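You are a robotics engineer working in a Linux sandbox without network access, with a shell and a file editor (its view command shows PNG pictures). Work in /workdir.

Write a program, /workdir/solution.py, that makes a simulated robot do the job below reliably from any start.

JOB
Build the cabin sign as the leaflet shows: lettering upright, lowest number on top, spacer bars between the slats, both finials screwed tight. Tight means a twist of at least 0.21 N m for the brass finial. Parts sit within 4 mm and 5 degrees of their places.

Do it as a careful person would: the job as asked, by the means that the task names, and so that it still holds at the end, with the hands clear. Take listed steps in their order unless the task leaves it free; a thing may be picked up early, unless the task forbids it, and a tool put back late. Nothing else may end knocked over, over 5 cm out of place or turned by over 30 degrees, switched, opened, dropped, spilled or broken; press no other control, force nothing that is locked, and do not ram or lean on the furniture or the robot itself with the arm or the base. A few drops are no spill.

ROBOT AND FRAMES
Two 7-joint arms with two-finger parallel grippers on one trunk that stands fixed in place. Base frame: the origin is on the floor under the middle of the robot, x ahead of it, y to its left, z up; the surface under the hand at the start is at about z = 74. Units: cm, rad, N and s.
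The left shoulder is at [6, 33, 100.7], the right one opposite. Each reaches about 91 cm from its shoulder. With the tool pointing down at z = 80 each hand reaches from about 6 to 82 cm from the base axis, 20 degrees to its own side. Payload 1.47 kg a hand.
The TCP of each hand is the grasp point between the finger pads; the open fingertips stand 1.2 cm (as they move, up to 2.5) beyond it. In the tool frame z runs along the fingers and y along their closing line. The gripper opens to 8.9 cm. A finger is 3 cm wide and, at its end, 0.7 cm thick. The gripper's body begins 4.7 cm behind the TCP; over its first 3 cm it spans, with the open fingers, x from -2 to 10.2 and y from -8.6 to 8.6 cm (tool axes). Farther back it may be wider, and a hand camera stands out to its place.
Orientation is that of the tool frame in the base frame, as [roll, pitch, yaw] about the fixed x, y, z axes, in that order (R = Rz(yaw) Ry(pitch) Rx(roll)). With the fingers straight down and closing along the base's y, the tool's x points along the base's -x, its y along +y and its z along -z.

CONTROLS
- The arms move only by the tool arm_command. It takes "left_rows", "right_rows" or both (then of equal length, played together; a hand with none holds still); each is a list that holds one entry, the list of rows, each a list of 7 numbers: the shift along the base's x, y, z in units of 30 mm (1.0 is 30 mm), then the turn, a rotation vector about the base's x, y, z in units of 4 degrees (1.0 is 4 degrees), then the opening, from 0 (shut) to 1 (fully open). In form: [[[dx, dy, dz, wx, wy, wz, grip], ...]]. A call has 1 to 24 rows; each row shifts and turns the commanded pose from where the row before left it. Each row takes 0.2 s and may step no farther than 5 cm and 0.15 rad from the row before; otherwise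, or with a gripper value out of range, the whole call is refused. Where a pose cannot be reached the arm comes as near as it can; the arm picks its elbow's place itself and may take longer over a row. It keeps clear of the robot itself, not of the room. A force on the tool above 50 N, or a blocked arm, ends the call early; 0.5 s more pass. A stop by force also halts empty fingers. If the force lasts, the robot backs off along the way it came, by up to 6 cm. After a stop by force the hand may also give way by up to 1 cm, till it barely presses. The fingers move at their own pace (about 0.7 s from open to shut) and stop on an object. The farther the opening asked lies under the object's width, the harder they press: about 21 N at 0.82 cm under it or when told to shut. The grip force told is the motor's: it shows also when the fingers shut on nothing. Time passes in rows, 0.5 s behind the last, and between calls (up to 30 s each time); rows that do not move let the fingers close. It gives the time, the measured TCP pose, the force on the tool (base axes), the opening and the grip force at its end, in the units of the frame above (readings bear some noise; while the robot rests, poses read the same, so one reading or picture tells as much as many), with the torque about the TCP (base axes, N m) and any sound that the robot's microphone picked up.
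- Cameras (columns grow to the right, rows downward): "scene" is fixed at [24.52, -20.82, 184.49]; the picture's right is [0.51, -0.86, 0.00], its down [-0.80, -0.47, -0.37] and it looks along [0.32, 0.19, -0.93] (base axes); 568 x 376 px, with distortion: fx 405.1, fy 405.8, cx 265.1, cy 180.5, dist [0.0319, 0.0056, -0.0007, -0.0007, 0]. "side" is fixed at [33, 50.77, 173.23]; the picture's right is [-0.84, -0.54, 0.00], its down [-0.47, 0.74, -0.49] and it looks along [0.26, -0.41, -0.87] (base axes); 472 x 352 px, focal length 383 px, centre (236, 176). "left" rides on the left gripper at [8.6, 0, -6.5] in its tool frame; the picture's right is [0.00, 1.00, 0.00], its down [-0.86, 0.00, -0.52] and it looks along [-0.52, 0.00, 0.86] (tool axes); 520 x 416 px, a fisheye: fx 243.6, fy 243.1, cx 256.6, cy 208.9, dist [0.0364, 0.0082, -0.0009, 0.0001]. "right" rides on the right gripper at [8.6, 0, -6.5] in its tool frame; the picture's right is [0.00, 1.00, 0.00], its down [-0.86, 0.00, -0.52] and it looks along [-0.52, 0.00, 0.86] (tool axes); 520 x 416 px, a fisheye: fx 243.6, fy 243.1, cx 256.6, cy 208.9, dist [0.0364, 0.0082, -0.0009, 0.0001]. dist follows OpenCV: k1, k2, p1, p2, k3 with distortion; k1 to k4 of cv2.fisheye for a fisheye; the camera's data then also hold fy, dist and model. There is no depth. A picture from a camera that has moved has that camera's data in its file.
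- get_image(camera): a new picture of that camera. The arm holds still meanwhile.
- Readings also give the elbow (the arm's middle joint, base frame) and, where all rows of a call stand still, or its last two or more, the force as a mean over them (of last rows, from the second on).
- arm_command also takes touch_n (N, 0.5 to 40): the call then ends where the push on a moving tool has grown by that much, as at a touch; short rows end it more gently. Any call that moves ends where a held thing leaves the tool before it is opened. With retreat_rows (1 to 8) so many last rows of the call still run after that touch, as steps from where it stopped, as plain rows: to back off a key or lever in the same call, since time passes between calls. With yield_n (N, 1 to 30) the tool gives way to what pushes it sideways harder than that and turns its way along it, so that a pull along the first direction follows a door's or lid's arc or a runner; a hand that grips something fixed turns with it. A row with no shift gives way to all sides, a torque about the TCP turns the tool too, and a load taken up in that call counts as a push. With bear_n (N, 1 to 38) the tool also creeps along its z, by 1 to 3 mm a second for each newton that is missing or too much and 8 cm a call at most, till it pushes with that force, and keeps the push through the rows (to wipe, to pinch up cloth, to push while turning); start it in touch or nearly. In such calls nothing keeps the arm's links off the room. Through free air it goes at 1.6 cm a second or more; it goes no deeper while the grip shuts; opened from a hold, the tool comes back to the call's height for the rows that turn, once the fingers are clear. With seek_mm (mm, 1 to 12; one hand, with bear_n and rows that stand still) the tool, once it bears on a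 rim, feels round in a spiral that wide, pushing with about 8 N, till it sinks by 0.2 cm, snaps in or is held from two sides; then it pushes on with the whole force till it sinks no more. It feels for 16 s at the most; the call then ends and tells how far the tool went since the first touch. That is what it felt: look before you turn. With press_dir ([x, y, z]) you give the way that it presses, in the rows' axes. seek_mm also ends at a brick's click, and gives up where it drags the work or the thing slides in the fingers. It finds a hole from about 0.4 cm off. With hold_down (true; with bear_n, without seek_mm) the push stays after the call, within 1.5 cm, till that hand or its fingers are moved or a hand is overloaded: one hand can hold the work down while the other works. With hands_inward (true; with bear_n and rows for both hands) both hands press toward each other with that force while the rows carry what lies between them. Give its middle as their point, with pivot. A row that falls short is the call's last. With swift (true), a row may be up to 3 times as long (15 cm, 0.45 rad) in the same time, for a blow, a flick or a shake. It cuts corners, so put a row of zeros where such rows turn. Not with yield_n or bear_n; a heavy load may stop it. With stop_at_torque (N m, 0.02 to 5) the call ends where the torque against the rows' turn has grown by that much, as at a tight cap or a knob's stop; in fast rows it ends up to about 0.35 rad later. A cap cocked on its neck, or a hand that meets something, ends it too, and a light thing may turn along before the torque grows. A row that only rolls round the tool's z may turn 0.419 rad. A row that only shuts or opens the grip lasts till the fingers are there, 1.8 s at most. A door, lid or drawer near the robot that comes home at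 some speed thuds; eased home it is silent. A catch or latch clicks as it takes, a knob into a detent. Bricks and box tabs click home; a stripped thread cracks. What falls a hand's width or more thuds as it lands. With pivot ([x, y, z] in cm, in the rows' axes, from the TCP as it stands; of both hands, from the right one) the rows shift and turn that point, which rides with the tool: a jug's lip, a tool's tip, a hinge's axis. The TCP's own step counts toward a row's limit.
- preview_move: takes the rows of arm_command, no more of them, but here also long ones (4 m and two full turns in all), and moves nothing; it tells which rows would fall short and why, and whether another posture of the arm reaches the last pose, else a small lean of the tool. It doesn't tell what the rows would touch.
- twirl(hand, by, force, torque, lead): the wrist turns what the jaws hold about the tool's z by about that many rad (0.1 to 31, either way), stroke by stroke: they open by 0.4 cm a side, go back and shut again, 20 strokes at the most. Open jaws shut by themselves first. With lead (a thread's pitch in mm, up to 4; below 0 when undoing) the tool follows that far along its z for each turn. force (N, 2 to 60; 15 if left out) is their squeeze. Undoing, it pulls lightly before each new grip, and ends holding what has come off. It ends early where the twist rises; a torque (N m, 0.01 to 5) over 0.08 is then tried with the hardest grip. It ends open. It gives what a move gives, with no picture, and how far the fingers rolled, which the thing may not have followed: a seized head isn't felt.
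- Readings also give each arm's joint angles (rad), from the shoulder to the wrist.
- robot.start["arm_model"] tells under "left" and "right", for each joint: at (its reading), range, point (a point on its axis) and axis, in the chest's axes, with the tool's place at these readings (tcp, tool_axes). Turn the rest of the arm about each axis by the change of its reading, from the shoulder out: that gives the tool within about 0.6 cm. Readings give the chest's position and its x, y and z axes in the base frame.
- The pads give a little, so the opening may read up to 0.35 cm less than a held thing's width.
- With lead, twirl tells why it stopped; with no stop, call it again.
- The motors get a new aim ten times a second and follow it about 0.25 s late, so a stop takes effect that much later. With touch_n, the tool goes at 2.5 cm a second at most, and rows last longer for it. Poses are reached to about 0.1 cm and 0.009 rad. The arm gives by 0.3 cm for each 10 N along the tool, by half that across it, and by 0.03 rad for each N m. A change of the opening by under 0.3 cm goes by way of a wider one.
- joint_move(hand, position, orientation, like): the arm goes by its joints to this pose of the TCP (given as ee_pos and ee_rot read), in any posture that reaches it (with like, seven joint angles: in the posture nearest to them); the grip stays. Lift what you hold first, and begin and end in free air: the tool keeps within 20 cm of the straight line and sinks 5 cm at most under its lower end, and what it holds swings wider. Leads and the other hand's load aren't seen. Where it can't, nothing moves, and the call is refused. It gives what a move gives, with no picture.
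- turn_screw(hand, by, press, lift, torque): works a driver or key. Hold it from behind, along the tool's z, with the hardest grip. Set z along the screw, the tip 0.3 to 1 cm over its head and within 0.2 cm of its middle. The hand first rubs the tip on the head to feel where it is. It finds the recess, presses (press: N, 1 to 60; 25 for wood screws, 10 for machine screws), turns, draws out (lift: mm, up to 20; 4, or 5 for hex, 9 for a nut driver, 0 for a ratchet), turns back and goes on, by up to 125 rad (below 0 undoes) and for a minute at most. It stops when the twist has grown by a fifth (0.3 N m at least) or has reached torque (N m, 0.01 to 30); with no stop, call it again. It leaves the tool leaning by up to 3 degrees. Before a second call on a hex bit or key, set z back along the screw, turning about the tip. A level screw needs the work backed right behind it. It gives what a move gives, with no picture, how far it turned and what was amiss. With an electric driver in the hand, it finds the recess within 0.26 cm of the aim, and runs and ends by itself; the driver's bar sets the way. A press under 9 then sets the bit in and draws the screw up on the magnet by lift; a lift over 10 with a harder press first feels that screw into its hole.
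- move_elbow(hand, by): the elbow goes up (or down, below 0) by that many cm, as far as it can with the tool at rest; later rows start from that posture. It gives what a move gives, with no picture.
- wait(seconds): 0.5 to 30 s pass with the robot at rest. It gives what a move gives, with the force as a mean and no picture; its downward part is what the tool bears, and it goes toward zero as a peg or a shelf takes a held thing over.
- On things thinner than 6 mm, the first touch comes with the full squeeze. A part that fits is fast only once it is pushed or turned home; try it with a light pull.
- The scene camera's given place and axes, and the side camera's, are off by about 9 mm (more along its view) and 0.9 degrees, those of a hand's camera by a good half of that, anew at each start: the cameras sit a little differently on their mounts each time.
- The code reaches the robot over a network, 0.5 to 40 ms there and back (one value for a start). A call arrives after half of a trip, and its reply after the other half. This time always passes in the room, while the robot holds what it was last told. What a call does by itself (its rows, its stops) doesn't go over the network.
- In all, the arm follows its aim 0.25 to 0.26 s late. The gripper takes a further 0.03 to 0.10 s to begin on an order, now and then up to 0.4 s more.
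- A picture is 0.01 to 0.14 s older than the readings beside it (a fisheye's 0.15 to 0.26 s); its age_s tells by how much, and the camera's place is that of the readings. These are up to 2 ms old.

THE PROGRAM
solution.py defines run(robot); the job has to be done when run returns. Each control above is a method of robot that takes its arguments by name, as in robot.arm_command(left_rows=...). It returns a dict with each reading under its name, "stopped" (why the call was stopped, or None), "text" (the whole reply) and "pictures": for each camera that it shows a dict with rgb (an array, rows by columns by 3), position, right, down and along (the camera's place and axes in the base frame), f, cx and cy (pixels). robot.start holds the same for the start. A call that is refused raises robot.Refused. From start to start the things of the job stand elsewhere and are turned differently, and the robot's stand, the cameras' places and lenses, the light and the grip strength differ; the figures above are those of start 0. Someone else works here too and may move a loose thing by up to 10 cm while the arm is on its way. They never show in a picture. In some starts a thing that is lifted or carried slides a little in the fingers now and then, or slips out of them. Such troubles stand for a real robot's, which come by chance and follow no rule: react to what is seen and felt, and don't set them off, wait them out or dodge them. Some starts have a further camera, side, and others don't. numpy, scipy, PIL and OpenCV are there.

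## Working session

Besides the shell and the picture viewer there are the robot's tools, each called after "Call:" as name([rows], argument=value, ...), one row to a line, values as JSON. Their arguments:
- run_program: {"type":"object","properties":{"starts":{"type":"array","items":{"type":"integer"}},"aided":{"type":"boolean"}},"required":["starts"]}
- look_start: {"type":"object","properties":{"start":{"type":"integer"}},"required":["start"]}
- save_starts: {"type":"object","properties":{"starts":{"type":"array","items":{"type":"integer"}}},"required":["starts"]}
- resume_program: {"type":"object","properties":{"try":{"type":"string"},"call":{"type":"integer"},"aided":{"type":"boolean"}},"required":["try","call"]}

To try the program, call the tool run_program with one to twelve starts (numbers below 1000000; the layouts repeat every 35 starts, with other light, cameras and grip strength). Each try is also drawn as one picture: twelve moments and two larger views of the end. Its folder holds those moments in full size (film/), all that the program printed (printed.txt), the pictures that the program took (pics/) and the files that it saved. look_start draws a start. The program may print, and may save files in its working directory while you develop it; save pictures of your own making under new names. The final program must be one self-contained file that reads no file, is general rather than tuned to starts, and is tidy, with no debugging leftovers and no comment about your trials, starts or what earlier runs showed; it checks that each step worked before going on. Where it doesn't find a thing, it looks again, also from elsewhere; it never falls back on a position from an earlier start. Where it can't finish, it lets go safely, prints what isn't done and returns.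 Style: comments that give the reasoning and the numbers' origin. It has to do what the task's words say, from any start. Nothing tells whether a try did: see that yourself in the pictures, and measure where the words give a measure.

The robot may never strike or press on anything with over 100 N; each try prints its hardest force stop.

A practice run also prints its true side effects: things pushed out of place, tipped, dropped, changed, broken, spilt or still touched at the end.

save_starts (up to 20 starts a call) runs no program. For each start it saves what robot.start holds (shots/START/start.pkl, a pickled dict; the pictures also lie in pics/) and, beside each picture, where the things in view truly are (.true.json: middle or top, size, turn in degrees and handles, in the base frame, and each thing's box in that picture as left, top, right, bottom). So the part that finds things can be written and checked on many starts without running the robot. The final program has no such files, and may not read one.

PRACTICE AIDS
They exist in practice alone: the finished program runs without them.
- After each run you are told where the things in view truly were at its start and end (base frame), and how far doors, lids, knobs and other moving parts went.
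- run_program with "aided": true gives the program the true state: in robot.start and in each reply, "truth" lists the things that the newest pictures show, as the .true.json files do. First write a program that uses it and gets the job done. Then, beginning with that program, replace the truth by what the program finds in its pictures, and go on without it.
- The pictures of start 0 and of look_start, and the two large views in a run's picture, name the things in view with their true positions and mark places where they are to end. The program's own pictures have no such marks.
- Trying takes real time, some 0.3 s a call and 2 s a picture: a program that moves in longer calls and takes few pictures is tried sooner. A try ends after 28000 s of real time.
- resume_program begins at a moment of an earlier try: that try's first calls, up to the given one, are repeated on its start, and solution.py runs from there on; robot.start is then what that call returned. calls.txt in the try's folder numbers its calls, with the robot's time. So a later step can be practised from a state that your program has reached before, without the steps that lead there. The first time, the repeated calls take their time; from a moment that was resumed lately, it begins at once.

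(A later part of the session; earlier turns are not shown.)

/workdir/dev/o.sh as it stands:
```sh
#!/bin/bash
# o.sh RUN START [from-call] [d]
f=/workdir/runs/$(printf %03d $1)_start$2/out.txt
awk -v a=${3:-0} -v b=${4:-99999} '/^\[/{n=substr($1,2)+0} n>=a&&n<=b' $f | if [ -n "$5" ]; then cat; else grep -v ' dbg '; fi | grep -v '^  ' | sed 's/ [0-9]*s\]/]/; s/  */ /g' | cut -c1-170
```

Call:
run_program(starts=[75,118,77,78,79,80,86,52,54,58,62,68])

```text
start 75: the program ran to its end; ended at 2018 s after 1006 calls; force stops 0; side effects: none; picture: runs/026_start75/film.png
truly, at the start (base frame, cm): sign plinth middle [63.9, -1.7, 75.8], turned 3.0 degrees; grooved post middle [79.5, -23.4, 75.7], turned 175.0 degrees; grooved post middle [66.5, -38.1, 75.7], turned -74.0 degrees; blue name slat middle [56.4, -24.8, 76.6], turned 176.0 degrees; spacer bar middle [57.3, 45.5, 76.2], turned -180.0 degrees; red name slat middle [57.1, -15.6, 76.6], turned 176.0 degrees; spacer bar middle [57.3, 41.9, 76.2], turned -180.0 degrees; black name slat middle [56.0, -29.3, 76.6], turned 176.0 degrees; spacer bar middle [57.3, 38.3, 76.2], turned -180.0 degrees; green name slat middle [56.7, -20.2, 76.6], turned 176.0 degrees; top rail middle [60.8, 32.5, 76.2], turned -180.0 degrees; brass finial middle [73.8, 44.5, 76.9], turned 90.0 degrees; brass finial middle [73.8, 38.3, 76.9], turned 90.0 degrees; slat board middle [60.0, -22.7, 75.5], turned -94.0 degrees; spacer board middle [60.8, 38.3, 74.8], turned -90.0 degrees
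truly, at the end (base frame, cm): sign plinth middle [68.6, 3.3, 75.8], turned 24.0 degrees; grooved post middle [80.4, 8.9, 86.7], turned -155.0 degrees; grooved post middle [56.8, -2.1, 86.7], turned 23.0 degrees; blue name slat middle [68.5, 3.3, 79.4], turned -155.0 degrees; spacer bar middle [68.6, 3.5, 91.4], turned -155.0 degrees; red name slat middle [68.5, 3.3, 84.2], turned -155.0 degrees; spacer bar middle [68.6, 3.4, 86.6], turned -155.0 degrees; black name slat middle [68.7, 3.4, 89.0], turned -155.0 degrees; spacer bar middle [68.6, 3.3, 81.8], turned -155.0 degrees; green name slat middle [68.6, 3.5, 93.8], turned -154.0 degrees; top rail middle [68.5, 3.5, 96.4], turned 26.0 degrees; brass finial middle [48.8, 11.8, 76.1], turned -67.0 degrees; brass finial middle [56.8, -2.1, 99.1], turned -82.0 degrees; green plaque middle [32.1, -65.0, 95.7], turned -180.0 degrees; lacquer spray can middle [-2.0, -62.0, 103.8], turned -180.0 degrees
truly, parts that move: lacquer spray button slides from 0 (shut) to 3 (open) mm: -0 at the start, -0 to -0 on the way, -0 at the end
[47] drawing the plinth 5 cm nearer
[72] drawing the plinth 10 cm nearer
[95] drawing the plinth 7 cm nearer
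[311] the slat 16 did not go in; trying again
[543] laying the finial on a free spot
[562] laying the finial on a free spot
[583] laying the finial on a free spot
[602] laying the finial on a free spot
[621] laying the finial on a free spot
[640] laying the finial on a free spot
[659] laying the finial on a free spot
[678] laying the finial on a free spot
[697] laying the finial on a free spot
[716] laying the finial on a free spot
[735] laying the finial on a free spot
[754] laying the finial on a free spot
[773] laying the finial on a free spot
[792] laying the finial on a free spot
[811] laying the finial on a free spot
[830] laying the finial on a free spot
[849] laying the finial on a free spot
[868] laying the finial on a free spot
[887] laying the finial on a free spot
[906] laying the finial on a free spot
[925] laying the finial on a free spot
[944] laying the finial on a free spot
[963] laying the finial on a free spot
[982] laying the finial on a free spot
[1001] giving up, since the same step has been tried again and again; not fitted: finial
[1003] end; cpu 581 s, wall 2591 s

start 118: the program ran to its end; ended at 1329 s after 731 calls; force stops 0; side effects: none; picture: runs/026_start118/film.png
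truly, at the start (base frame, cm): sign plinth middle [69.4, 7.4, 75.8], turned 5.0 degrees; grooved post middle [61.4, -10.2, 76.1], turned 99.0 degrees; grooved post middle [75.8, -22.4, 76.1], turned -170.0 degrees; blue name slat middle [52.3, -25.0, 76.6], turned -180.0 degrees; spacer bar middle [52.4, 46.5, 76.2], turned -179.0 degrees; red name slat middle [52.3, -15.8, 76.6], turned -180.0 degrees; spacer bar middle [52.5, 42.9, 76.2], turned -179.0 degrees; black name slat middle [57.0, -35.3, 74.6], turned 3.0 degrees; spacer bar middle [52.5, 39.3, 76.2], turned -179.0 degrees; green name slat middle [52.3, -20.4, 76.6], turned -180.0 degrees; top rail middle [56.1, 33.5, 76.2], turned -179.0 degrees; brass finial middle [68.9, 45.6, 76.9], turned 91.0 degrees; brass finial middle [68.2, 39.3, 76.9], turned 16.0 degrees; slat board middle [55.8, -22.7, 75.5], turned -90.0 degrees; spacer board middle [56.0, 39.3, 74.8], turned -89.0 degrees
truly, at the end (base frame, cm): sign plinth middle [54.3, 7.4, 75.8], turned 29.0 degrees; grooved post middle [65.6, 13.7, 86.7], turned -154.0 degrees; grooved post middle [43.0, 1.0, 86.7], turned 26.0 degrees; blue name slat middle [54.3, 7.3, 79.4], turned -150.0 degrees; spacer bar middle [54.4, 7.4, 91.4], turned -150.0 degrees; red name slat middle [54.3, 7.4, 84.2], turned -150.0 degrees; spacer bar middle [54.2, 7.3, 86.6], turned -150.0 degrees; black name slat middle [54.3, 7.4, 89.0], turned 30.0 degrees; spacer bar middle [54.3, 7.4, 81.8], turned -150.0 degrees; green name slat middle [54.3, 7.4, 93.8], turned -150.0 degrees; top rail middle [54.3, 7.3, 96.4], turned -150.0 degrees; brass finial middle [43.0, 1.0, 99.1], turned 127.0 degrees; brass finial middle [65.6, 13.7, 99.1], turned 53.0 degrees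; green plaque middle [27.0, -65.0, 95.7], turned 180.0 degrees
[48] drawing the plinth 10 cm nearer
[69] drawing the plinth 3 cm nearer
[90] drawing the plinth 8 cm nearer
[175] the post is not seen to sit in its place
[300] the slat 18 did not go in; trying again
[631] the stud is not where it was
[643] the stud is not where it was
[662] the finial did not go in; trying again
[669] the finial did not go in; trying again
[676] the finial did not go in; trying again
[683] the finial did not go in; trying again
[690] the finial did not go in; trying again
[697] the finial did not go in; trying again
[704] the finial did not go in; trying again
[727] the sign is built
[729] end; cpu 169 s, wall 1885 s

start 77: the program ran to its end; ended at 1465 s after 701 calls; force stops 0; side effects: none; picture: runs/026_start77/film.png
truly, at the start (base frame, cm): sign plinth middle [60.2, 1.1, 75.8], turned -83.0 degrees; grooved post middle [82.6, -9.6, 75.7], turned -1.0 degrees; grooved post middle [70.8, -41.8, 76.1], turned -67.0 degrees; blue name slat middle [57.3, -30.0, 76.6], turned -180.0 degrees; spacer bar middle [57.9, 40.2, 76.2], turned -178.0 degrees; red name slat middle [57.3, -20.8, 76.6], turned -180.0 degrees; spacer bar middle [58.0, 36.6, 76.2], turned -178.0 degrees; black name slat middle [57.3, -34.6, 76.6], turned -180.0 degrees; spacer bar middle [58.1, 33.0, 76.2], turned -178.0 degrees; green name slat middle [57.3, -25.4, 76.6], turned -180.0 degrees; top rail middle [76.4, 2.1, 74.6], turned 86.0 degrees; brass finial middle [74.4, 39.7, 76.9], turned 92.0 degrees; brass finial middle [75.1, 34.8, 76.9], turned -50.0 degrees; slat board middle [60.8, -27.7, 75.5], turned -90.0 degrees
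truly, at the end (base frame, cm): sign plinth middle [60.2, 1.1, 75.8], turned -83.0 degrees; grooved post middle [61.8, -11.8, 86.7], turned 94.0 degrees; grooved post middle [58.7, 14.0, 86.7], turned -86.0 degrees; blue name slat middle [60.2, 1.2, 79.4], turned -83.0 degrees; spacer bar middle [60.2, 1.0, 91.4], turned 97.0 degrees; red name slat middle [60.2, 1.2, 84.2], turned -83.0 degrees; spacer bar middle [60.2, 1.2, 86.6], turned 97.0 degrees; black name slat middle [60.2, 1.2, 89.0], turned 97.0 degrees; spacer bar middle [60.2, 1.2, 81.8], turned 97.0 degrees; green name slat middle [60.2, 1.2, 93.8], turned -83.0 degrees; top rail middle [60.3, 1.1, 96.4], turned 97.0 degrees; brass finial middle [58.7, 14.0, 99.1], turned -82.0 degrees; brass finial middle [61.8, -11.8, 99.1], turned 66.0 degrees; green plaque middle [32.1, -70.0, 95.7], turned -180.0 degrees; lacquer spray can middle [-2.0, -67.0, 103.8], turned -180.0 degrees
truly, parts that move: lacquer spray button slides from 0 (shut) to 3 (open) mm: -0 at the start, -0 to -0 on the way, -0 at the end
[295] the spacer has slipped out of the fingers
[297] stopped in row 1 (left hand): the held thing left the tool; the commanded pose is now the measured one
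[516] the finial has slipped out of the fingers
[518] stopped in row 1 (left hand): the held thing left the tool; the commanded pose is now the measured one
[581] the finial does not hold a twist of 0.25 N m
[610] laying the finial on a free spot
[657] the finial did not go in; trying again
[664] the finial did not go in; trying again
[671] the finial did not go in; trying again
[697] the sign is built
[699] end; cpu 184 s, wall 2017 s

start 78: the program ran to its end; ended at 2180 s after 1047 calls; force stops 0; side effects: none; picture: runs/026_start78/film.png
truly, at the start (base frame, cm): sign plinth middle [60.9, -10.5, 75.8], turned -1.0 degrees; grooved post middle [85.5, -25.8, 75.7], turned 12.0 degrees; grooved post middle [56.6, -23.4, 75.7], turned -99.0 degrees; blue name slat middle [57.3, -40.0, 76.6], turned -180.0 degrees; spacer bar middle [56.8, 31.7, 76.2], turned -179.0 degrees; red name slat middle [57.3, -30.8, 76.6], turned -180.0 degrees; spacer bar middle [56.9, 28.1, 76.2], turned -179.0 degrees; black name slat middle [57.3, -44.6, 76.6], turned -180.0 degrees; spacer bar middle [56.9, 24.5, 76.2], turned -179.0 degrees; green name slat middle [57.3, -35.4, 76.6], turned -180.0 degrees; top rail middle [60.5, 18.8, 76.2], turned -179.0 degrees; brass finial middle [73.3, 31.0, 76.9], turned 91.0 degrees; brass finial middle [73.4, 24.8, 76.9], turned 91.0 degrees; spacer board middle [60.4, 24.6, 74.8], turned -89.0 degrees; slat board middle [60.8, -37.7, 75.5], turned -90.0 degrees
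truly, at the end (base frame, cm): sign plinth middle [56.3, -4.8, 75.8], turned -46.0 degrees; grooved post middle [65.3, -14.1, 86.7], turned 133.0 degrees; grooved post middle [47.3, 4.6, 86.7], turned -49.0 degrees; blue name slat middle [56.3, -4.7, 79.4], turned 134.0 degrees; spacer bar middle [56.3, -4.8, 91.4], turned 134.0 degrees; red name slat middle [56.4, -4.8, 84.2], turned -46.0 degrees; spacer bar middle [56.4, -4.8, 86.6], turned 134.0 degrees; black name slat middle [56.4, -4.8, 89.0], turned 134.0 degrees; spacer bar middle [56.3, -4.7, 81.8], turned 134.0 degrees; green name slat middle [56.3, -4.8, 93.8], turned 134.0 degrees; top rail middle [56.4, -4.7, 96.4], turned 134.0 degrees; brass finial middle [60.9, 8.3, 76.1], turned -102.0 degrees; brass finial middle [47.3, 4.6, 99.1], turned 97.0 degrees; green plaque middle [32.1, -80.0, 95.7], turned -180.0 degrees; lacquer spray can middle [-2.0, -77.0, 103.8], turned -180.0 degrees
truly, parts that move: lacquer spray button slides from 0 (shut) to 3 (open) mm: -0 at the start, -0 to -0 on the way, -0 at the end
[48] drawing the plinth 15 cm nearer
[70] drawing the plinth 6 cm nearer
[407] the slat 12 has slipped out of the fingers
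[410] stopped in row 1 (right hand): the held thing left the tool; the commanded pose is now the measured one
[530] the finial is not where it was
[591] laying the finial on a free spot
[610] laying the finial on a free spot
[629] laying the finial on a free spot
[648] laying the finial on a free spot
[667] laying the finial on a free spot
[686] laying the finial on a free spot
[705] laying the finial on a free spot
[724] laying the finial on a free spot
[743] laying the finial on a free spot
[761] laying the finial on a free spot
[780] laying the finial on a free spot
[799] laying the finial on a free spot
[818] laying the finial on a free spot
[837] laying the finial on a free spot
[856] laying the finial on a free spot
[874] laying the finial on a free spot
[893] laying the finial on a free spot
[912] laying the finial on a free spot
[921] the finial has slipped out of the fingers
[952] laying the finial on a free spot
[970] laying the finial on a free spot
[989] laying the finial on a free spot
[1008] laying the finial on a free spot
[1027] laying the finial on a free spot
[1046] giving up, since the same step has been tried again and again; not fitted: finial
[1047] end; cpu 651 s, wall 2928 s

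start 79: the program ran to its end; ended at 1185 s after 586 calls; force stops 0; side effects: none; picture: runs/026_start79/film.png
truly, at the start (base frame, cm): sign plinth middle [58.3, -0.7, 75.8], turned -91.0 degrees; grooved post middle [83.0, -0.6, 75.7], turned 134.0 degrees; grooved post middle [82.9, -10.5, 75.7], turned -149.0 degrees; blue name slat middle [52.3, -35.0, 76.6], turned -180.0 degrees; spacer bar middle [52.9, 36.0, 76.2], turned 178.0 degrees; red name slat middle [52.3, -25.8, 76.6], turned -180.0 degrees; spacer bar middle [52.8, 32.4, 76.2], turned 178.0 degrees; black name slat middle [54.7, -44.9, 75.8], turned 178.0 degrees; spacer bar middle [52.6, 28.8, 76.2], turned 178.0 degrees; green name slat middle [52.3, -30.4, 76.6], turned -180.0 degrees; top rail middle [55.9, 22.9, 76.2], turned 178.0 degrees; brass finial middle [71.2, 35.8, 76.9], turned -165.0 degrees; brass finial middle [69.1, 28.2, 76.9], turned 88.0 degrees; spacer board middle [56.1, 28.7, 74.8], turned -92.0 degrees; slat board middle [55.8, -32.7, 75.5], turned -90.0 degrees
truly, at the end (base frame, cm): sign plinth middle [58.3, -0.7, 75.8], turned -91.0 degrees; grooved post middle [58.6, 12.2, 86.7], turned -94.0 degrees; grooved post middle [58.0, -13.7, 86.7], turned 86.0 degrees; blue name slat middle [58.3, -0.8, 79.4], turned -91.0 degrees; spacer bar middle [58.3, -0.8, 91.4], turned 89.0 degrees; red name slat middle [58.3, -0.8, 84.2], turned -91.0 degrees; spacer bar middle [58.3, -0.8, 86.6], turned 89.0 degrees; black name slat middle [58.3, -0.8, 89.0], turned -91.0 degrees; spacer bar middle [58.3, -0.8, 81.8], turned 89.0 degrees; green name slat middle [58.3, -0.8, 93.8], turned -91.0 degrees; top rail middle [58.3, -0.9, 96.4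], turned 89.0 degrees; brass finial middle [58.0, -13.7, 99.1], turned -67.0 degrees; brass finial middle [58.6, 12.2, 99.1], turned 98.0 degrees; green plaque middle [27.1, -75.0, 95.7], turned -180.0 degrees
[144] the post did not go in; trying again
[153] the post did not go in; trying again
[162] the post did not go in; trying again
[514] laying the finial on a free spot
[583] the sign is built
[585] end; cpu 153 s, wall 1694 s

start 80: the program ran to its end; ended at 1230 s after 623 calls; force stops 1, the hardest at 63 N; side effects: none; picture: runs/026_start80/film.png
truly, at the start (base frame, cm): sign plinth middle [54.9, 2.7, 75.8], turned -68.0 degrees; grooved post middle [86.8, -34.2, 75.7], turned 85.0 degrees; grooved post middle [78.4, -22.4, 75.7], turned 37.0 degrees; blue name slat middle [52.3, -30.0, 76.6], turned -180.0 degrees; spacer bar middle [51.5, 40.5, 76.2], turned -180.0 degrees; red name slat middle [52.3, -20.8, 76.6], turned -180.0 degrees; spacer bar middle [51.5, 36.9, 76.2], turned -180.0 degrees; black name slat middle [52.3, -34.6, 76.6], turned -180.0 degrees; spacer bar middle [51.5, 33.3, 76.2], turned -180.0 degrees; green name slat middle [52.3, -25.4, 76.6], turned -180.0 degrees; top rail middle [55.1, 27.6, 76.2], turned -180.0 degrees; brass finial middle [68.0, 39.7, 76.9], turned 90.0 degrees; brass finial middle [68.0, 33.5, 76.9], turned 90.0 degrees; slat board middle [55.8, -27.7, 75.5], turned -90.0 degrees; spacer board middle [55.0, 33.4, 74.8], turned -90.0 degrees
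truly, at the end (base frame, cm): sign plinth middle [55.0, 2.7, 75.8], turned -68.0 degrees; grooved post middle [59.7, -9.4, 86.7], turned 109.0 degrees; grooved post middle [50.1, 14.7, 86.7], turned -71.0 degrees; blue name slat middle [54.9, 2.8, 79.4], turned -68.0 degrees; spacer bar middle [54.9, 2.7, 91.4], turned 112.0 degrees; red name slat middle [55.0, 2.6, 84.2], turned 112.0 degrees; spacer bar middle [54.9, 2.7, 86.6], turned 112.0 degrees; black name slat middle [54.9, 2.7, 89.0], turned -68.0 degrees; spacer bar middle [54.9, 2.7, 81.8], turned 112.0 degrees; green name slat middle [54.9, 2.7, 93.8], turned 112.0 degrees; top rail middle [55.0, 2.7, 96.4], turned 112.0 degrees; brass finial middle [59.7, -9.3, 99.1], turned 65.0 degrees; brass finial middle [50.1, 14.7, 99.1], turned 130.0 degrees; green plaque middle [27.0, -70.0, 95.7], turned 180.0 degrees
[150] the post did not go in; trying again
[199] the slat 18 did not go in; trying again
[483] stopped (right hand): the force on the tool passed its limit at 63 N (the readings are from after the stop); the commanded pose is now the measured on
[530] laying the finial on a free spot
[581] the finial did not go in; trying again
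[588] the finial did not go in; trying again
[595] the finial did not go in; trying again
[619] the sign is built
[621] end; cpu 168 s, wall 1764 s

start 86: the program ran to its end; ended at 1375 s after 703 calls; force stops 0; side effects: none; picture: runs/026_start86/film.png
truly, at the start (base frame, cm): sign plinth middle [64.6, 5.5, 75.8], turned 179.0 degrees; grooved post middle [52.6, -40.6, 75.7], turned -126.0 degrees; grooved post middle [53.0, -43.2, 79.1], turned -126.0 degrees; blue name slat middle [52.3, -25.0, 76.6], turned -180.0 degrees; spacer bar middle [52.3, 45.5, 76.2], turned -180.0 degrees; red name slat middle [52.3, -15.8, 76.6], turned -180.0 degrees; spacer bar middle [52.3, 41.9, 76.2], turned -180.0 degrees; black name slat middle [52.3, -29.6, 76.6], turned -180.0 degrees; spacer bar middle [52.3, 38.3, 76.2], turned -180.0 degrees; green name slat middle [52.3, -20.4, 76.6], turned -180.0 degrees; top rail middle [51.9, 22.8, 75.1], turned -22.0 degrees; brass finial middle [68.8, 44.5, 76.9], turned 90.0 degrees; brass finial middle [67.5, 38.7, 76.9], turned 101.0 degrees; slat board middle [55.8, -22.7, 75.5], turned -90.0 degrees; spacer board middle [55.8, 38.3, 74.8], turned -90.0 degrees
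truly, at the end (base frame, cm): sign plinth middle [52.1, 5.0, 75.8], turned 136.0 degrees; grooved post middle [61.3, -4.0, 86.7], turned 133.0 degrees; grooved post middle [42.8, 14.0, 86.7], turned -47.0 degrees; blue name slat middle [52.0, 5.0, 79.4], turned 136.0 degrees; spacer bar middle [52.0, 5.0, 91.4], turned 136.0 degrees; red name slat middle [52.1, 5.0, 84.2], turned 136.0 degrees; spacer bar middle [52.0, 5.1, 86.6], turned 136.0 degrees; black name slat middle [52.0, 5.0, 89.0], turned 136.0 degrees; spacer bar middle [52.0, 5.0, 81.8], turned 136.0 degrees; green name slat middle [52.0, 5.0, 93.8], turned -44.0 degrees; top rail middle [52.1, 5.1, 96.4], turned -44.0 degrees; brass finial middle [61.3, -3.9, 99.1], turned -45.0 degrees; brass finial middle [42.8, 14.0, 99.1], turned -98.0 degrees; green plaque middle [27.0, -65.0, 95.7], turned 180.0 degrees; lacquer spray can middle [-7.0, -62.0, 103.8], turned 180.0 degrees
truly, parts that move: lacquer spray button slides from 0 (shut) to 3 (open) mm: -0 at the start, -0 to -0 on the way, -0 at the end
[89] drawing the plinth 9 cm nearer
[114] drawing the plinth 14 cm nearer
[273] the slat 18 did not go in; trying again
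[431] the spacer has slipped out of the fingers
[522] the rail is not where it was
[629] laying the finial on a free spot
[676] the finial did not go in; trying again
[701] the sign is built
[703] end; cpu 208 s, wall 1975 s

start 52: the program ran to its end; ended at 1091 s after 536 calls; force stops 0; side effects: none; picture: runs/026_start52/film.png
truly, at the start (base frame, cm): sign plinth middle [49.8, 10.1, 75.8], turned 15.0 degrees; grooved post middle [55.6, -8.6, 76.1], turned -69.0 degrees; grooved post middle [50.0, -38.0, 76.1], turned 125.0 degrees; blue name slat middle [45.0, -24.6, 76.6], turned 178.0 degrees; spacer bar middle [46.1, 46.9, 76.2], turned 0.0 degrees; red name slat middle [45.3, -15.4, 76.6], turned 178.0 degrees; spacer bar middle [48.5, 42.9, 76.2], turned 174.0 degrees; black name slat middle [44.8, -29.2, 76.6], turned 178.0 degrees; spacer bar middle [48.1, 39.3, 76.2], turned 174.0 degrees; green name slat middle [45.1, -20.0, 76.6], turned 178.0 degrees; top rail middle [46.0, 34.1, 76.2], turned -7.0 degrees; brass finial middle [65.2, 43.8, 76.9], turned 84.0 degrees; brass finial middle [64.6, 37.7, 76.9], turned 84.0 degrees; spacer board middle [51.6, 39.0, 74.8], turned -96.0 degrees; slat board middle [48.6, -22.5, 75.5], turned -92.0 degrees; cabin sign leaflet middle [80.6, 40.7, 87.3], turned -90.0 degrees
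truly, at the end (base frame, cm): sign plinth middle [49.8, 10.1, 75.8], turned 15.0 degrees; grooved post middle [37.3, 6.7, 86.7], turned 13.0 degrees; grooved post middle [62.3, 13.6, 86.7], turned -168.0 degrees; blue name slat middle [49.8, 10.1, 79.4], turned -164.0 degrees; spacer bar middle [49.8, 10.2, 91.4], turned 16.0 degrees; red name slat middle [49.8, 10.1, 84.2], turned -164.0 degrees; spacer bar middle [49.8, 10.1, 86.6], turned -164.0 degrees; black name slat middle [49.9, 10.2, 89.0], turned -164.0 degrees; spacer bar middle [49.8, 10.1, 81.8], turned -164.0 degrees; green name slat middle [49.8, 10.2, 93.8], turned -164.0 degrees; top rail middle [49.9, 10.1, 96.4], turned 16.0 degrees; brass finial middle [37.3, 6.7, 99.1], turned 73.0 degrees; brass finial middle [62.3, 13.6, 99.1], turned 152.0 degrees; green plaque middle [22.1, -65.0, 95.7], turned -180.0 degrees
[82] the post did not go in; trying again
[98] no camera can get a view
[534] the sign is built
[536] end; cpu 136 s, wall 1550 s

start 54: the program ran to its end; ended at 1117 s after 562 calls; force stops 0; side effects: none; picture: runs/026_start54/film.png
truly, at the start (base frame, cm): sign plinth middle [53.2, -7.8, 75.8], turned 54.0 degrees; grooved post middle [66.9, -52.4, 75.7], turned -111.0 degrees; grooved post middle [68.2, -22.5, 75.7], turned 68.0 degrees; blue name slat middle [52.3, -40.0, 76.6], turned -180.0 degrees; spacer bar middle [51.5, 30.9, 76.2], turned 173.0 degrees; red name slat middle [52.3, -30.8, 76.6], turned -180.0 degrees; spacer bar middle [51.1, 27.3, 76.2], turned 173.0 degrees; black name slat middle [48.8, -49.4, 76.4], turned -150.0 degrees; spacer bar middle [50.7, 23.7, 76.2], turned 173.0 degrees; green name slat middle [52.3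, -35.4, 76.6], turned -180.0 degrees; top rail middle [53.5, 17.5, 76.2], turned 173.0 degrees; brass finial middle [67.8, 28.0, 76.9], turned 83.0 degrees; brass finial middle [68.4, 22.7, 76.9], turned -8.0 degrees; spacer board middle [54.2, 23.3, 74.8], turned -97.0 degrees; slat board middle [55.8, -37.7, 75.5], turned -90.0 degrees
truly, at the end (base frame, cm): sign plinth middle [53.2, -7.8, 75.8], turned 54.0 degrees; grooved post middle [45.7, -18.3, 86.7], turned 52.0 degrees; grooved post middle [60.7, 2.8, 86.7], turned -129.0 degrees; blue name slat middle [53.2, -7.7, 79.4], turned -125.0 degrees; spacer bar middle [53.2, -7.8, 91.4], turned -125.0 degrees; red name slat middle [53.2, -7.8, 84.2], turned -125.0 degrees; spacer bar middle [53.2, -7.8, 86.6], turned 55.0 degrees; black name slat middle [53.2, -7.8, 89.0], turned 55.0 degrees; spacer bar middle [53.2, -7.8, 81.8], turned -125.0 degrees; green name slat middle [53.2, -7.7, 93.8], turned -125.0 degrees; top rail middle [53.3, -7.8, 96.4], turned -126.0 degrees; brass finial middle [45.7, -18.2, 99.1], turned -69.0 degrees; brass finial middle [60.7, 2.8, 99.1], turned -2.0 degrees; green plaque middle [27.1, -80.0, 95.7], turned -180.0 degrees
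[496] the left hand did not get hold of the finial
[558] the sign is built
[562] end; cpu 135 s, wall 1571 s

start 58: the program ran to its end; ended at 830 s after 479 calls; force stops 0; side effects: none; picture: runs/026_start58/film.png
truly, at the start (base frame, cm): sign plinth middle [51.5, 9.3, 75.8], turned 20.0 degrees; grooved post middle [60.5, -35.8, 76.1], turned 111.0 degrees; grooved post middle [71.5, -0.4, 75.7], turned -41.0 degrees; blue name slat middle [46.3, -24.0, 76.6], turned 178.0 degrees; spacer bar middle [44.3, 47.2, 76.2], turned -6.0 degrees; red name slat middle [46.6, -14.8, 76.6], turned 178.0 degrees; spacer bar middle [47.6, 43.2, 76.2], turned -180.0 degrees; black name slat middle [41.0, -33.8, 74.6], turned 179.0 degrees; spacer bar middle [47.6, 39.6, 76.2], turned -180.0 degrees; green name slat middle [46.4, -19.4, 76.6], turned 178.0 degrees; top rail middle [51.2, 33.8, 76.2], turned -180.0 degrees; brass finial middle [64.1, 45.9, 76.9], turned 90.0 degrees; brass finial middle [64.1, 39.7, 76.9], turned 90.0 degrees; spacer board middle [51.1, 39.6, 74.8], turned -90.0 degrees; slat board middle [49.9, -21.8, 75.5], turned -92.0 degrees; cabin sign leaflet middle [80.8, 38.8, 87.3], turned -90.0 degrees
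truly, at the end (base frame, cm): sign plinth middle [51.5, 9.3, 75.8], turned 20.0 degrees; grooved post middle [63.7, 13.7, 86.7], turned -160.0 degrees; grooved post middle [39.2, 5.0, 86.7], turned 20.0 degrees; blue name slat middle [51.5, 9.3, 79.4], turned -161.0 degrees; spacer bar middle [44.3, 47.2, 76.2], turned -6.0 degrees; red name slat middle [51.4, 9.4, 84.2], turned -160.0 degrees; spacer bar middle [51.5, 9.3, 86.6], turned -160.0 degrees; black name slat middle [41.0, -33.8, 74.6], turned 179.0 degrees; spacer bar middle [51.5, 9.4, 81.8], turned -161.0 degrees; green name slat middle [46.4, -19.4, 76.6], turned 178.0 degrees; top rail middle [51.2, 33.8, 76.2], turned -180.0 degrees; brass finial middle [64.1, 45.9, 76.9], turned 90.0 degrees; brass finial middle [64.1, 39.7, 76.9], turned 90.0 degrees; green plaque middle [22.0, -65.0, 95.7], turned 180.0 degrees
[134] the post did not go in; trying again
[290] laying the slat 14 on a free spot
[290] no hand can get at the slat 14
[311] laying the slat 14 on a free spot
[311] no hand can get at the slat 14
[332] laying the slat 14 on a free spot
[332] no hand can get at the slat 14
[353] laying the slat 14 on a free spot
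[353] no hand can get at the slat 14
[374] laying the slat 14 on a free spot
[374] no hand can get at the slat 14
[395] laying the slat 14 on a free spot
[395] no hand can get at the slat 14
[416] laying the slat 14 on a free spot
[416] no hand can get at the slat 14
[437] laying the slat 14 on a free spot
[437] no hand can get at the slat 14
[458] laying the slat 14 on a free spot
[458] no hand can get at the slat 14
[479] laying the slat 14 on a free spot
[479] no hand can get at the slat 14
[479] CRASH RuntimeError('dev cap')
[479] end; cpu 222 s, wall 1315 s

start 62: the program ran to its end; ended at 1290 s after 660 calls; force stops 0; side effects: none; picture: runs/026_start62/film.png
truly, at the start (base frame, cm): sign plinth middle [33.8, -3.2, 75.8], turned -99.0 degrees; grooved post middle [65.3, -49.0, 75.7], turned -56.0 degrees; grooved post middle [63.1, -11.2, 75.7], turned -135.0 degrees; blue name slat middle [42.3, -35.0, 76.6], turned -180.0 degrees; spacer bar middle [41.4, 35.2, 76.2], turned 178.0 degrees; red name slat middle [44.8, -23.8, 76.6], turned 180.0 degrees; spacer bar middle [41.3, 31.6, 76.2], turned 178.0 degrees; black name slat middle [39.9, -44.4, 75.8], turned 0.0 degrees; spacer bar middle [41.2, 28.0, 76.2], turned 178.0 degrees; green name slat middle [42.3, -30.4, 76.6], turned -180.0 degrees; top rail middle [46.6, 40.8, 74.6], turned 2.0 degrees; brass finial middle [57.9, 33.6, 76.9], turned 88.0 degrees; brass finial middle [58.4, 28.4, 76.9], turned -109.0 degrees; slat board middle [45.8, -32.7, 75.5], turned -90.0 degrees; spacer board middle [44.6, 27.9, 74.8], turned -92.0 degrees; cabin sign leaflet middle [75.5, 28.3, 87.3], turned -94.0 degrees
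truly, at the end (base frame, cm): sign plinth middle [33.8, -3.2, 75.8], turned -99.0 degrees; grooved post middle [31.8, -16.0, 86.7], turned 78.0 degrees; grooved post middle [35.9, 9.6, 86.7], turned -102.0 degrees; blue name slat middle [33.8, -3.2, 79.4], turned -99.0 degrees; spacer bar middle [33.8, -3.2, 91.4], turned 81.0 degrees; red name slat middle [33.8, -3.3, 84.2], turned 81.0 degrees; spacer bar middle [33.8, -3.3, 86.6], turned -99.0 degrees; black name slat middle [33.8, -3.2, 89.0], turned 81.0 degrees; spacer bar middle [33.8, -3.1, 81.8], turned -99.0 degrees; green name slat middle [33.8, -3.3, 93.8], turned -99.0 degrees; top rail middle [33.7, -3.3, 96.4], turned -99.0 degrees; brass finial middle [35.9, 9.6, 99.1], turned 70.0 degrees; brass finial middle [31.8, -16.0, 99.1], turned -136.0 degrees; green plaque middle [17.1, -75.0, 95.7], turned -180.0 degrees
[148] the post is not seen to sit in its place
[178] the post is not where it was
[430] the slat 14 did not go in; trying again
[582] the finial did not go in; trying again
[629] the finial did not go in; trying again
[653] the sign is built
[655] end; cpu 178 s, wall 1821 s

start 68: the program ran to its end; ended at 1365 s after 719 calls; force stops 0; side effects: pressed on rack with the arm or base; picture: runs/026_start68/film.png
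truly, at the start (base frame, cm): sign plinth middle [67.5, 14.7, 75.8], turned 68.0 degrees; grooved post middle [81.6, -26.9, 75.7], turned -27.0 degrees; grooved post middle [52.0, -5.3, 76.1], turned 79.0 degrees; blue name slat middle [57.3, -20.0, 76.6], turned 180.0 degrees; spacer bar middle [53.8, 53.4, 75.5], turned 171.0 degrees; red name slat middle [57.3, -10.8, 76.6], turned 180.0 degrees; spacer bar middle [57.3, 46.9, 76.2], turned -180.0 degrees; black name slat middle [60.8, -30.3, 76.4], turned -39.0 degrees; spacer bar middle [57.3, 43.3, 76.2], turned -180.0 degrees; green name slat middle [57.3, -15.4, 76.6], turned 180.0 degrees; top rail middle [60.8, 37.5, 76.2], turned -180.0 degrees; brass finial middle [75.5, 51.3, 76.9], turned 23.0 degrees; brass finial middle [73.8, 43.3, 76.9], turned 90.0 degrees; spacer board middle [60.8, 43.3, 74.8], turned -90.0 degrees; slat board middle [60.8, -17.7, 75.5], turned -90.0 degrees
truly, at the end (base frame, cm): sign plinth middle [64.0, 15.3, 75.8], turned 71.0 degrees; grooved post middle [68.2, 27.6, 86.7], turned -112.0 degrees; grooved post middle [59.9, 3.0, 86.7], turned 68.0 degrees; blue name slat middle [64.1, 15.4, 79.4], turned 72.0 degrees; spacer bar middle [64.0, 15.3, 91.4], turned 72.0 degrees; red name slat middle [64.0, 15.2, 84.2], turned -108.0 degrees; spacer bar middle [64.0, 15.3, 86.6], turned -108.0 degrees; black name slat middle [64.1, 15.3, 89.0], turned 72.0 degrees; spacer bar middle [64.0, 15.2, 81.8], turned -108.0 degrees; green name slat middle [64.0, 15.2, 93.8], turned -108.0 degrees; top rail middle [63.9, 15.3, 96.4], turned 71.0 degrees; brass finial middle [68.2, 27.5, 99.1], turned -49.0 degrees; brass finial middle [59.9, 3.0, 99.1], turned 70.0 degrees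; green plaque middle [32.0, -60.0, 95.7], turned 180.0 degrees; lacquer spray can middle [-2.0, -57.0, 103.8], turned 180.0 degrees
truly, parts that move: lacquer spray button slides from 0 (shut) to 3 (open) mm: -0 at the start, -0 to -0 on the way, -0 at the end
[46] drawing the plinth 4 cm nearer
[67] drawing the plinth 3 cm nearer
[123] the post did not go in; trying again
[262] stopped (right hand): the arm was blocked; the commanded pose is now the measured one
[318] stopped (right hand): the arm was blocked; the commanded pose is now the measured one
[547] stopped (right hand): the arm was blocked; the commanded pose is now the measured one
[601] laying the finial on a free spot
[637] the left hand did not get hold of the finial
[685] the finial did not go in; trying again
[692] the finial did not go in; trying again
[715] the sign is built
[718] end; cpu 175 s, wall 1913 s
```

```bash
cd /workdir; echo == 75; dev/o.sh 26 75 40 125 d | grep -E "pull|tow|draw|hook|pinch|review"; dev/o.sh 26 75 470 583; echo == 78; dev/o.sh 26 78 40 100 d | grep -E "pull|tow|draw|hook|pinch|review"; dev/o.sh 26 78 585 632
```

```text
== 75
[47] dbg pull 20.47 20.47 [70.84 -4.46] [44.97 -1.9 ]
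[47] dbg pull 3.75 3.75 [66.47 18.66] [53.45 -3.84]
[47] dbg pull 3.5 3.5 [66.05 15.84] [49.74 -4.41]
[47] drawing the plinth 5 cm nearer
[56] hooked right [ 0.64 0. -0.77] [ 0.01 0.01 -1.04] [1.4 0.4 1. ]
[58] pinched 4.39 4.35 [-1.31 -1.36 0.77]
[59] towed None [ 0.28 -0.32 -0.82] 4.39 [ 7.7 -1.5 -0.9] [ 0.51 0.08 -0.17]
[72] review plinth [60.23 -0.83 75.8 ] True lost
[72] towed from [76.9 -0.96] [50.95 -2.53] aim [72.57 1.54] [47.06 -3.48] got [73.06 1.28] [47.41 -2.94]
[72] dbg pull 14.42 14.42 [67.89 20.59] [53. -0.72]
[72] dbg pull 2.45 2.45 [65.52 15.89] [49.23 -4.38]
[72] dbg pull 3.4 2.45 [63.4 18.01] [49.83 -4.17]
[72] drawing the plinth 10 cm nearer
[79] hooked left [ 0.64 0. -0.77] [ 0.05 -0.01 -1.01] [ 0.4 -0.9 0.1]
[81] pinched 4.39 4.35 [-0.07 -0.14 0.5 ]
[82] towed None [-0.23 -0.16 -0.78] 4.39 [ 1.1 -4.1 -0.8] [-0.01 0.29 -0.28]
[95] review plinth [59.15 3.96 75.8 ] True lost
[95] towed from [73.06 1.28] [47.41 -2.94] aim [70.47 10.94] [48.87 -3.53] got [70.2 10.82] [48.11 -2.91]
[95] dbg pull 1.15 1.15 [65.25 15.77] [48.26 -3.92]
[95] dbg pull 1.95 1.15 [65.6 15.78] [48.31 -3.64]
[95] dbg pull 2.9 1.15 [63.83 17.84] [49.22 -3.67]
[95] drawing the plinth 7 cm nearer
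[101] hooked left [ 0.64 0. -0.77] [ 0.01 -0.07 -1.47] [-1. 0.3 0.4]
[103] pinched 0.0 4.35 [ 0.14 -0.13 0.09]
[104] towed None [ 0.09 0.04 -1.44] 0.0 [ 0.2 0.4 -0.6] [ 0.01 -0.02 -0.01]
[116] review plinth [68.68 3.26 75.8 ] True lost
[116] towed from [70.2 10.82] [48.11 -2.91] aim [65.25 15.77] [48.26 -3.92] got [56.85 -2.12] [80.52 8.64]
[116] dbg pull 102.6 31.84 [65.06 12.78] [50.86 -9. ]
[116] dbg pull 101.6 31.84 [65.16 14.19] [47.24 -4.65]
[116] dbg pull 102.5 31.84 [51.79 -5.78] [65.11 16.55]
[476] off [-0.3 -0.19 2.25] [-0.33 -0.13 2.19] turn [ 0.29 0.12 -0.14] hold [0.41 0.02 2.33] mouths [80.49 8.63] [56.8 -2.08]
[480] off [0.01 0.07 0.56] [-0.01 0.1 0.58] turn [-0.13 -0.04 -0.09] hold [0.43 0.02 2.33] mouths [80.49 8.59] [56.79 -2.06]
[481] at 0.3 [0.08 0.07 0.28] [ 0.13 -0.04 0.23]
[482] entered [ 0.08 0.05 -0.73] [ 0.13 -0.06 -0.78] [-0.8 -0.1 -0.6] [0. 0.04 0.03]
[485] off [ 0.06 0.06 -0.78] [ 0.11 -0.04 -0.79] turn [0.08 0.02 0.25] hold [0.39 0.01 2.37] mouths [80.51 8.62] [56.78 -2.04]
[487] seat [-0.1 -0.4 0.6] [ 0.01 0.03 -0.01] [ 0.08 -0.01 0.03]
[492] built True [ 0.05 -0.04 -0. ] [0. 0.27 0.1 ]
[492] plinth was [68.65 3.28 75.8 ] [-91.13 -41.18]
[504] review plinth [68.74 3.15 75.8 ] True lost
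[504] plinth is [68.74 3.15 75.8 ] [-90.93 -41.61]
[504] == checkpoint finial
[520] off [ 0.04 -0.16 2.2 ] turn [-0.03 0.06 0.12] hold [-0.16 0.1 1.16] mouths [56.97 -2.15]
[524] off [-0.04 0.01 2.28] turn [-0.05 0.03 -0.33] hold [-0.14 0.09 1.16] mouths [56.97 -2.14]
[525] at 0.3 [0.02 0.07 0.29]
[527] entered [ 0.01 0.01 -0.4 ] [-0.6 0.3 0.2] [0. 0.04 0.02]
[531] pull 0.7 [-0.01 0.1 -4.25]
[536] plumb None [0.11 0.14 0.51] [0.1 0.04 0.95] [0.5 0.2 2.3]
[537] twirl None 19.024 None [0.08 0.35 0.77]
[538] twirl the twist at the wrist rose to the torque asked for 13.509 None [-0.14 0.16 0.65]
[543] built True [-0.02 0.09 0.1 ] [ 0. 0.35 -0. ]
[543] == checkpoint finial
[543] no hand can take the finial to its place
[543] laying the finial on a free spot
[562] == checkpoint finial
[562] no hand can take the finial to its place
[562] laying the finial on a free spot
[583] == checkpoint finial
[583] no hand can take the finial to its place
[583] laying the finial on a free spot
== 78
[48] dbg pull 16.66 16.66 [47.82 5.64] [ 68.52 -10.09]
[48] dbg pull 3.6 3.6 [ 65.51 -13.9 ] [48.01 5.32]
[48] dbg pull 4.55 3.6 [50.61 6.82] [ 65.49 -14.5 ]
[48] drawing the plinth 15 cm nearer
[54] hooked right [-0.5 0. -0.87] [ 0.03 -0.02 -0.84] [0.1 0.4 0.3]
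[56] pinched 4.39 4.35 [0.22 0.21 0.18]
[57] towed None [ 0.15 -0.25 -0.71] 4.39 [ 4.2 -4.1 1. ] [-0.23 0.04 0.16]
[70] review plinth [58.75 -2.8 75.8 ] True lost
[70] towed from [ 47.82 -10.36] [ 73.82 -10.63] aim [47.82 4.64] [ 69.05 -10.37] got [47.95 4.44] [ 69.54 -10.05]
[70] dbg pull 2.1 2.1 [ 65.3 -14.29] [48.16 5.26]
[70] dbg pull 2.9 2.1 [ 64.82 -13.67] [47.61 5.82]
[70] dbg pull 3.85 2.1 [50.64 6.68] [ 65.4 -14.73]
[70] drawing the plinth 6 cm nearer
[76] hooked right [ 0. 0.5 -0.87] [ 0.03 0. -0.95] [ 0. -0.5 1.8]
[78] pinched 2.89 2.85 [ 0.5 0.16 -0.18]
[79] towed None [ 0.08 0.19 -0.76] 2.92 [-1.9 0.1 -4.7] [-0.14 -0.04 0.58]
[91] review plinth [56.3 -4.77 75.8 ] True lost
[91] towed from [ 69.54 -10.05] [47.95 4.44] aim [ 65.3 -14.29] [48.16 5.26] got [ 65.3 -14.16] [47.31 4.61]
[91] dbg pull 1.95 1.0 [49.43 6.73] [ 64.84 -14.21]
[91] dbg pull 2.9 1.0 [47.31 4.61] [ 65.31 -14.15]
[91] dbg pull 3.85 1.0 [49.49 6.79] [ 64.84 -14.2 ]
[585] twirl None 15.708 None [0.02 0.03 0.73]
[586] twirl the twist at the wrist rose to the torque asked for 1.501 None [-0.02 0.06 0.64]
[591] built True [-0.02 -0. 0.12] [-0. 0.76 -0. ]
[591] == checkpoint finial
[591] no hand can take the finial to its place
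[591] laying the finial on a free spot
[610] == checkpoint finial
[610] no hand can take the finial to its place
[610] laying the finial on a free spot
[629] == checkpoint finial
[629] no hand can take the finial to its place
[629] laying the finial on a free spot
```

```bash
cd /workdir && cat tmp/rt.py; cat dev/calls.py; cat src/b_kin.py | sed -n 1,80p
```

```text
exec(open('/workdir/dev/off.py').read())
def at(run,s,call):
    c,_=snap(run,s,[call]); n=0
    for name,kw,d,t in load(run,s)[1:]:
        if name=='note' or 'refused' in d: continue
        n+=1
        if n>call: break
        if name!='get_image':
            for a in c.arms: a.read(d); a.aim=a.tool.copy()
    return c
if __name__=='__main__':
  for call in (79,161):
    c=at(19,42,call)
    for a in c.arms:
        print(a.side,a.held,a.tool[:3,3],a.tool[:3,2],a.q,a.gap)
    print(c.plinth.T[:3,3],c.middle)
# calls.py RUN START FROM TO [keys...]
import sys; from logs import *
L=load(sys.argv[1],sys.argv[2]); a,b=map(int,sys.argv[3:5]); keys=sys.argv[5:] or ['ee_pos','finger_gap','contact_force']; n=0
for name,kw,d,t in L[1:]:
    if name=='note':
        if kw['tag']=='state': n=d[1]
        continue
    n+='refused' not in d
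    if a<=n<=b:
        h=kw.get('hand') or kw.get('camera') or next((k[:-5] for k in kw if k.endswith('_rows')),None)
        if h: hand=h
        if 'refused' in d: print(n,name,'REFUSED',d['refused'][:150]); continue
        if name=='wait' and not d.get('heard'): continue
        print(n,name[:7],hand[0],*([] if name=='get_image' else [d.get(f'{hand}_{k}') for k in keys]),(d.get('stopped') or '')[:70],d.get('heard') or '')

# --------------------------------------------------------------------------------------
# Kinematics of one arm, from robot.start["arm_model"].
# --------------------------------------------------------------------------------------
class Chain:
    def __init__(self, model, chest):
        self.at = np.array(model["at"])
        self.low, self.high = np.array(model["range"]).T
        self.points = carry(chest, model["point"])
        self.axes = unit(np.array(model["axis"]) @ chest[:3, :3].T)
        self.tool = chest @ pose(model["tcp"], rot(rotvec(np.array(model["tool_axes"]).T)))
        self.shoulder = self.points[0]
        self.cross = skew(self.axes)
        self.hand = np.sign(self.axes[6] @ self.tool[:3, 2])  # the two wrists count oppositely

    def forward(self, q):
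        """For N postures: the tool poses, and a point on each joint's axis and that axis."""
        change = np.atleast_2d(q) - self.at
        n = len(change)
        R, t = np.tile(np.eye(3), (n, 1, 1)), np.zeros((n, 3))
        points, ways = np.empty((n, 7, 3)), np.empty((n, 7, 3))
        for j, K in enumerate(self.cross):
            points[:, j], ways[:, j] = R @ self.points[j] + t, R @ self.axes[j]
            a = change[:, j, None, None]
            R = R @ (np.eye(3) + np.sin(a) * K + (1 - np.cos(a)) * (K @ K))
            t = points[:, j] - R @ self.points[j]
        T = np.tile(np.eye(4), (n, 1, 1))
        T[:, :3, :3], T[:, :3, 3] = R @ self.tool[:3, :3], R @ self.tool[:3, 3] + t
        return T, points, ways

    def solve(self, goals, seeds=None):
        """Postures for N tool poses, and which of them reach their pose.

        Joint 3 stays as in the seed (0 by default: elbow on top), which leaves six joints
        for damped Newton steps. Seeded postures are not wrapped, so that they stay on the
        seed's side of the joints' ends."""
        goals = np.reshape(goals, (-1, 4, 4))
        if seeds is None:
            q = np.tile([0.0, 0.2, 0.0, 1.6, 0.0, 1.3, 0.0], (len(goals), 1))
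            wrist = goals[:, :3, 3] - 25.0 * goals[:, :3, 2] - self.shoulder
            q[:, 0] = np.arctan2(wrist[:, 1], wrist[:, 0]) * np.sign(self.axes[0, 2])
            T, _, ways = self.forward(q)
            x, wanted = T[:, :3, 0], goals[:, :3, 0]
            q[:, 6] = np.arctan2((np.cross(x, wanted) * ways[:, 6]).sum(1), (x * wanted).sum(1))
        else:
            q = np.array(np.broadcast_to(seeds, (len(goals), 7)))
        lever = 25.0  # cm that weigh as much as a radian: about the length of the hand
        miss = np.full(len(q), np.inf)
        for _ in range(24):
            busy = miss > 0.005
            if not busy.any():
                break
            T, points, ways = self.forward(q[busy])
            turn = rotvec(goals[busy, :3, :3] @ T[:, :3, :3].transpose(0, 2, 1))
            error = np.hstack([goals[busy, :3, 3] - T[:, :3, 3], lever * turn])
            J = np.concatenate([np.cross(ways, T[:, None, :3, 3] - points), lever * ways], 2)
            J[:, 2] = 0
            miss[busy] = norm(error)
            damping = (0.05 + 0.5 * miss[busy])[:, None, None] * np.eye(7)
            step = np.linalg.solve(J @ J.transpose(0, 2, 1) + damping, J @ error[..., None])
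            q[busy] += step[..., 0] / np.maximum(1, np.abs(step).max(1) / 0.6)
        if seeds is None:
            q[:, ::2] = wrap(q[:, ::2])
        return q, miss < 0.05

    def turn_ahead(self, q):
        """How far the wrist can still turn clockwise, per posture."""
        return (self.high[6] - self.low[6]) / 2 - self.hand * (q[..., 6] - (self.high[6] + self.low[6]) / 2)

    def room(self, q):
        """The least distance of any joint from its ends, per posture."""
        return np.minimum(q - self.low, self.high - q).min(-1)
```

```bash
cd /workdir/dev && for r in "259 263" "315 319" "544 548"; do python calls.py 26 68 $r ee_pos "joint angles" elbow contact_force; echo; done; python calls.py 26 80 478 486 ee_pos "joint angles" finger_gap contact_force;  ./o.sh 26 80 455 530; grep -n "" /workdir/runs/026_start68/calls.txt | sed -n '260,264p' | cut -c1-330
```

```text
259 arm_com l [54.32, 43.32, 78.21] [-0.208, 0.37, -0.003, 2.149, 0.003, 0.623, -0.211] [21.02, 36.32, 125.96] [0.9, 0.3, -0.1]  
260 arm_com l [54.27, 43.27, 85.17] [-0.206, 0.227, -0.005, 2.112, 0.003, 0.803, -0.211] [17.63, 35.52, 128.11] [0.6, -0.6, -1.8]  
261 joint_m r [50.29, -27.0, 130.43] [0.517, -0.34, 0.017, 1.742, -0.853, 1.422, 0.841] [1.8, -35.59, 130.35] [0.0, 0.1, -0.4]  
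262 joint_m r [43.15, -31.69, 124.34] [0.386, -0.51, 0.021, 1.902, -0.597, 1.531, 0.616] [-3.19, -36.61, 128.53] [0.0, -0.3, 0.4] stopped (right hand): the arm was blocked; the commanded pose is now t 

315 joint_m l [60.69, 0.2, 105.05] [0.545, 0.668, -0.009, 0.859, 0.005, 1.614, 1.161] [25.21, 21.67, 120.4] [0.2, -0.2, -1.2]  
316 joint_m l [63.12, 12.48, 104.16] [0.347, 0.485, -0.005, 1.175, 0.007, 1.484, 1.587] [23.36, 26.79, 124.34] [1.3, -0.1, -0.1]  
317 joint_m r [40.58, -23.63, 120.5] [0.202, -0.679, -0.003, 2.101, 0.112, 1.281, -0.846] [-7.94, -35.78, 126.56] [0.3, 0.2, -0.6]  
318 joint_m r [46.17, -17.49, 118.4] [0.337, -0.553, -0.003, 2.152, 0.098, 0.984, -1.002] [-4.2, -36.58, 128.46] [-0.3, -0.2, 0.6] stopped (right hand): the arm was blocked; the commanded pose is now t 

544 get_ima l  
545 get_ima r  
546 joint_m r [49.87, -26.62, 130.93] [0.518, -0.346, 0.017, 1.719, -0.815, 1.429, 0.801] [1.82, -35.34, 129.76] [0.5, 0.5, -0.9]  
547 joint_m r [37.5, -32.52, 120.21] [0.227, -0.63, 0.066, 2.016, -0.37, 1.593, 0.412] [-6.72, -35.55, 127.67] [-0.1, -0.1, -0.4] stopped (right hand): the arm was blocked; the commanded pose is now t 

478 arm_com l [67.95, 33.42, 78.59] [0.01, 0.714, -0.021, 1.555, 0.016, 0.871, 1.051] 2.83 [-0.2, -0.7, -0.1]  
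479 arm_com l [68.06, 33.62, 85.58] [0.012, 0.616, -0.028, 1.506, 0.016, 1.021, 1.047] 2.83 [1.3, 0.0, -0.4]  
480 joint_m l [60.95, 22.32, 102.93] [0.25, 0.286, -0.07, 1.499, 0.021, 1.358, 1.765] 2.83 [0.1, -0.3, -1.1]  
481 joint_m l [50.22, 14.67, 103.98] [0.405, -0.005, -0.01, 1.838, -0.003, 1.307, 2.489] 2.83 [0.3, -0.5, -0.2]  
482 joint_m r [50.51, -18.37, 109.73] [0.288, -0.51, 0.017, 2.456, 0.122, 0.487, -0.161] 8.86 [1.1, -0.1, 0.1]  
483 joint_m r [58.85, -4.25, 98.5] [1.367, 0.208, -0.777, 2.358, 0.389, -0.34, 0.162] 8.99 [-5.1, -1.2, 3.4] stopped (right hand): the force on the tool passed its limit at 63 N ( 
485 arm_com l [50.17, 14.66, 104.34] [0.405, -0.005, -0.01, 1.827, -0.003, 1.318, 2.498] 2.83 [0.3, -1.2, -0.7]  
[457] built True [ 0.08 -0.15 -0.01] [-0. 0.07 0.04]
[457] plinth was [54.87 2.75 75.79] [-37.09 92.87]
[470] review plinth [54.88 2.65 75.79] True lost
[470] plinth is [54.88 2.65 75.79] [-36.87 92.96]
[470] == checkpoint finial
[483] stopped (right hand): the force on the tool passed its limit at 63 N (the readings are from after the stop); the commanded pose is now the measured one
[499] review plinth [54.91 2.61 75.79] True lost
[499] == checkpoint finial
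[506] off [ 0.14 -0.09 2.21] turn [-0.05 -0.18 0.13] hold [-0.1 0.11 1.08] mouths [50.16 14.76]
[510] off [0.12 0.04 2.39] turn [ 0.41 0.28 -0.43] hold [-0.07 0.12 1.08] mouths [50.13 14.75]
[511] at 0.3 [-0.1 -0. 0.43]
[513] entered [-0.1 -0.02 -0.34] [ 1.3 -0.1 -0.2] [-0.02 0. -0.02]
[517] pull 0.5 [ 0.06 -0.4 -3.99]
[522] plumb None [-0.1 0.09 0.56] [-0.08 0.04 1.07] [-0.4 0.1 0.4]
[523] twirl None 15.533 None [-0.09 0.05 0.87]
[524] twirl None 15.708 None [ 0.11 -0.02 0.66]
[525] twirl the twist at the wrist rose to the torque asked for 1.518 None [0. 0.02 0.63]
[530] built True [-0.07 0.07 0.08] [-0. 1.18 -0. ]
[530] == checkpoint finial
[530] no hand can take the finial to its place
[530] laying the finial on a free spot
260:260 409.6 s arm_command
261:261 413.0 s joint_move
262:262 414.3 s joint_move
263:263 415.8 s wait
264:264 416.5 s arm_command
```

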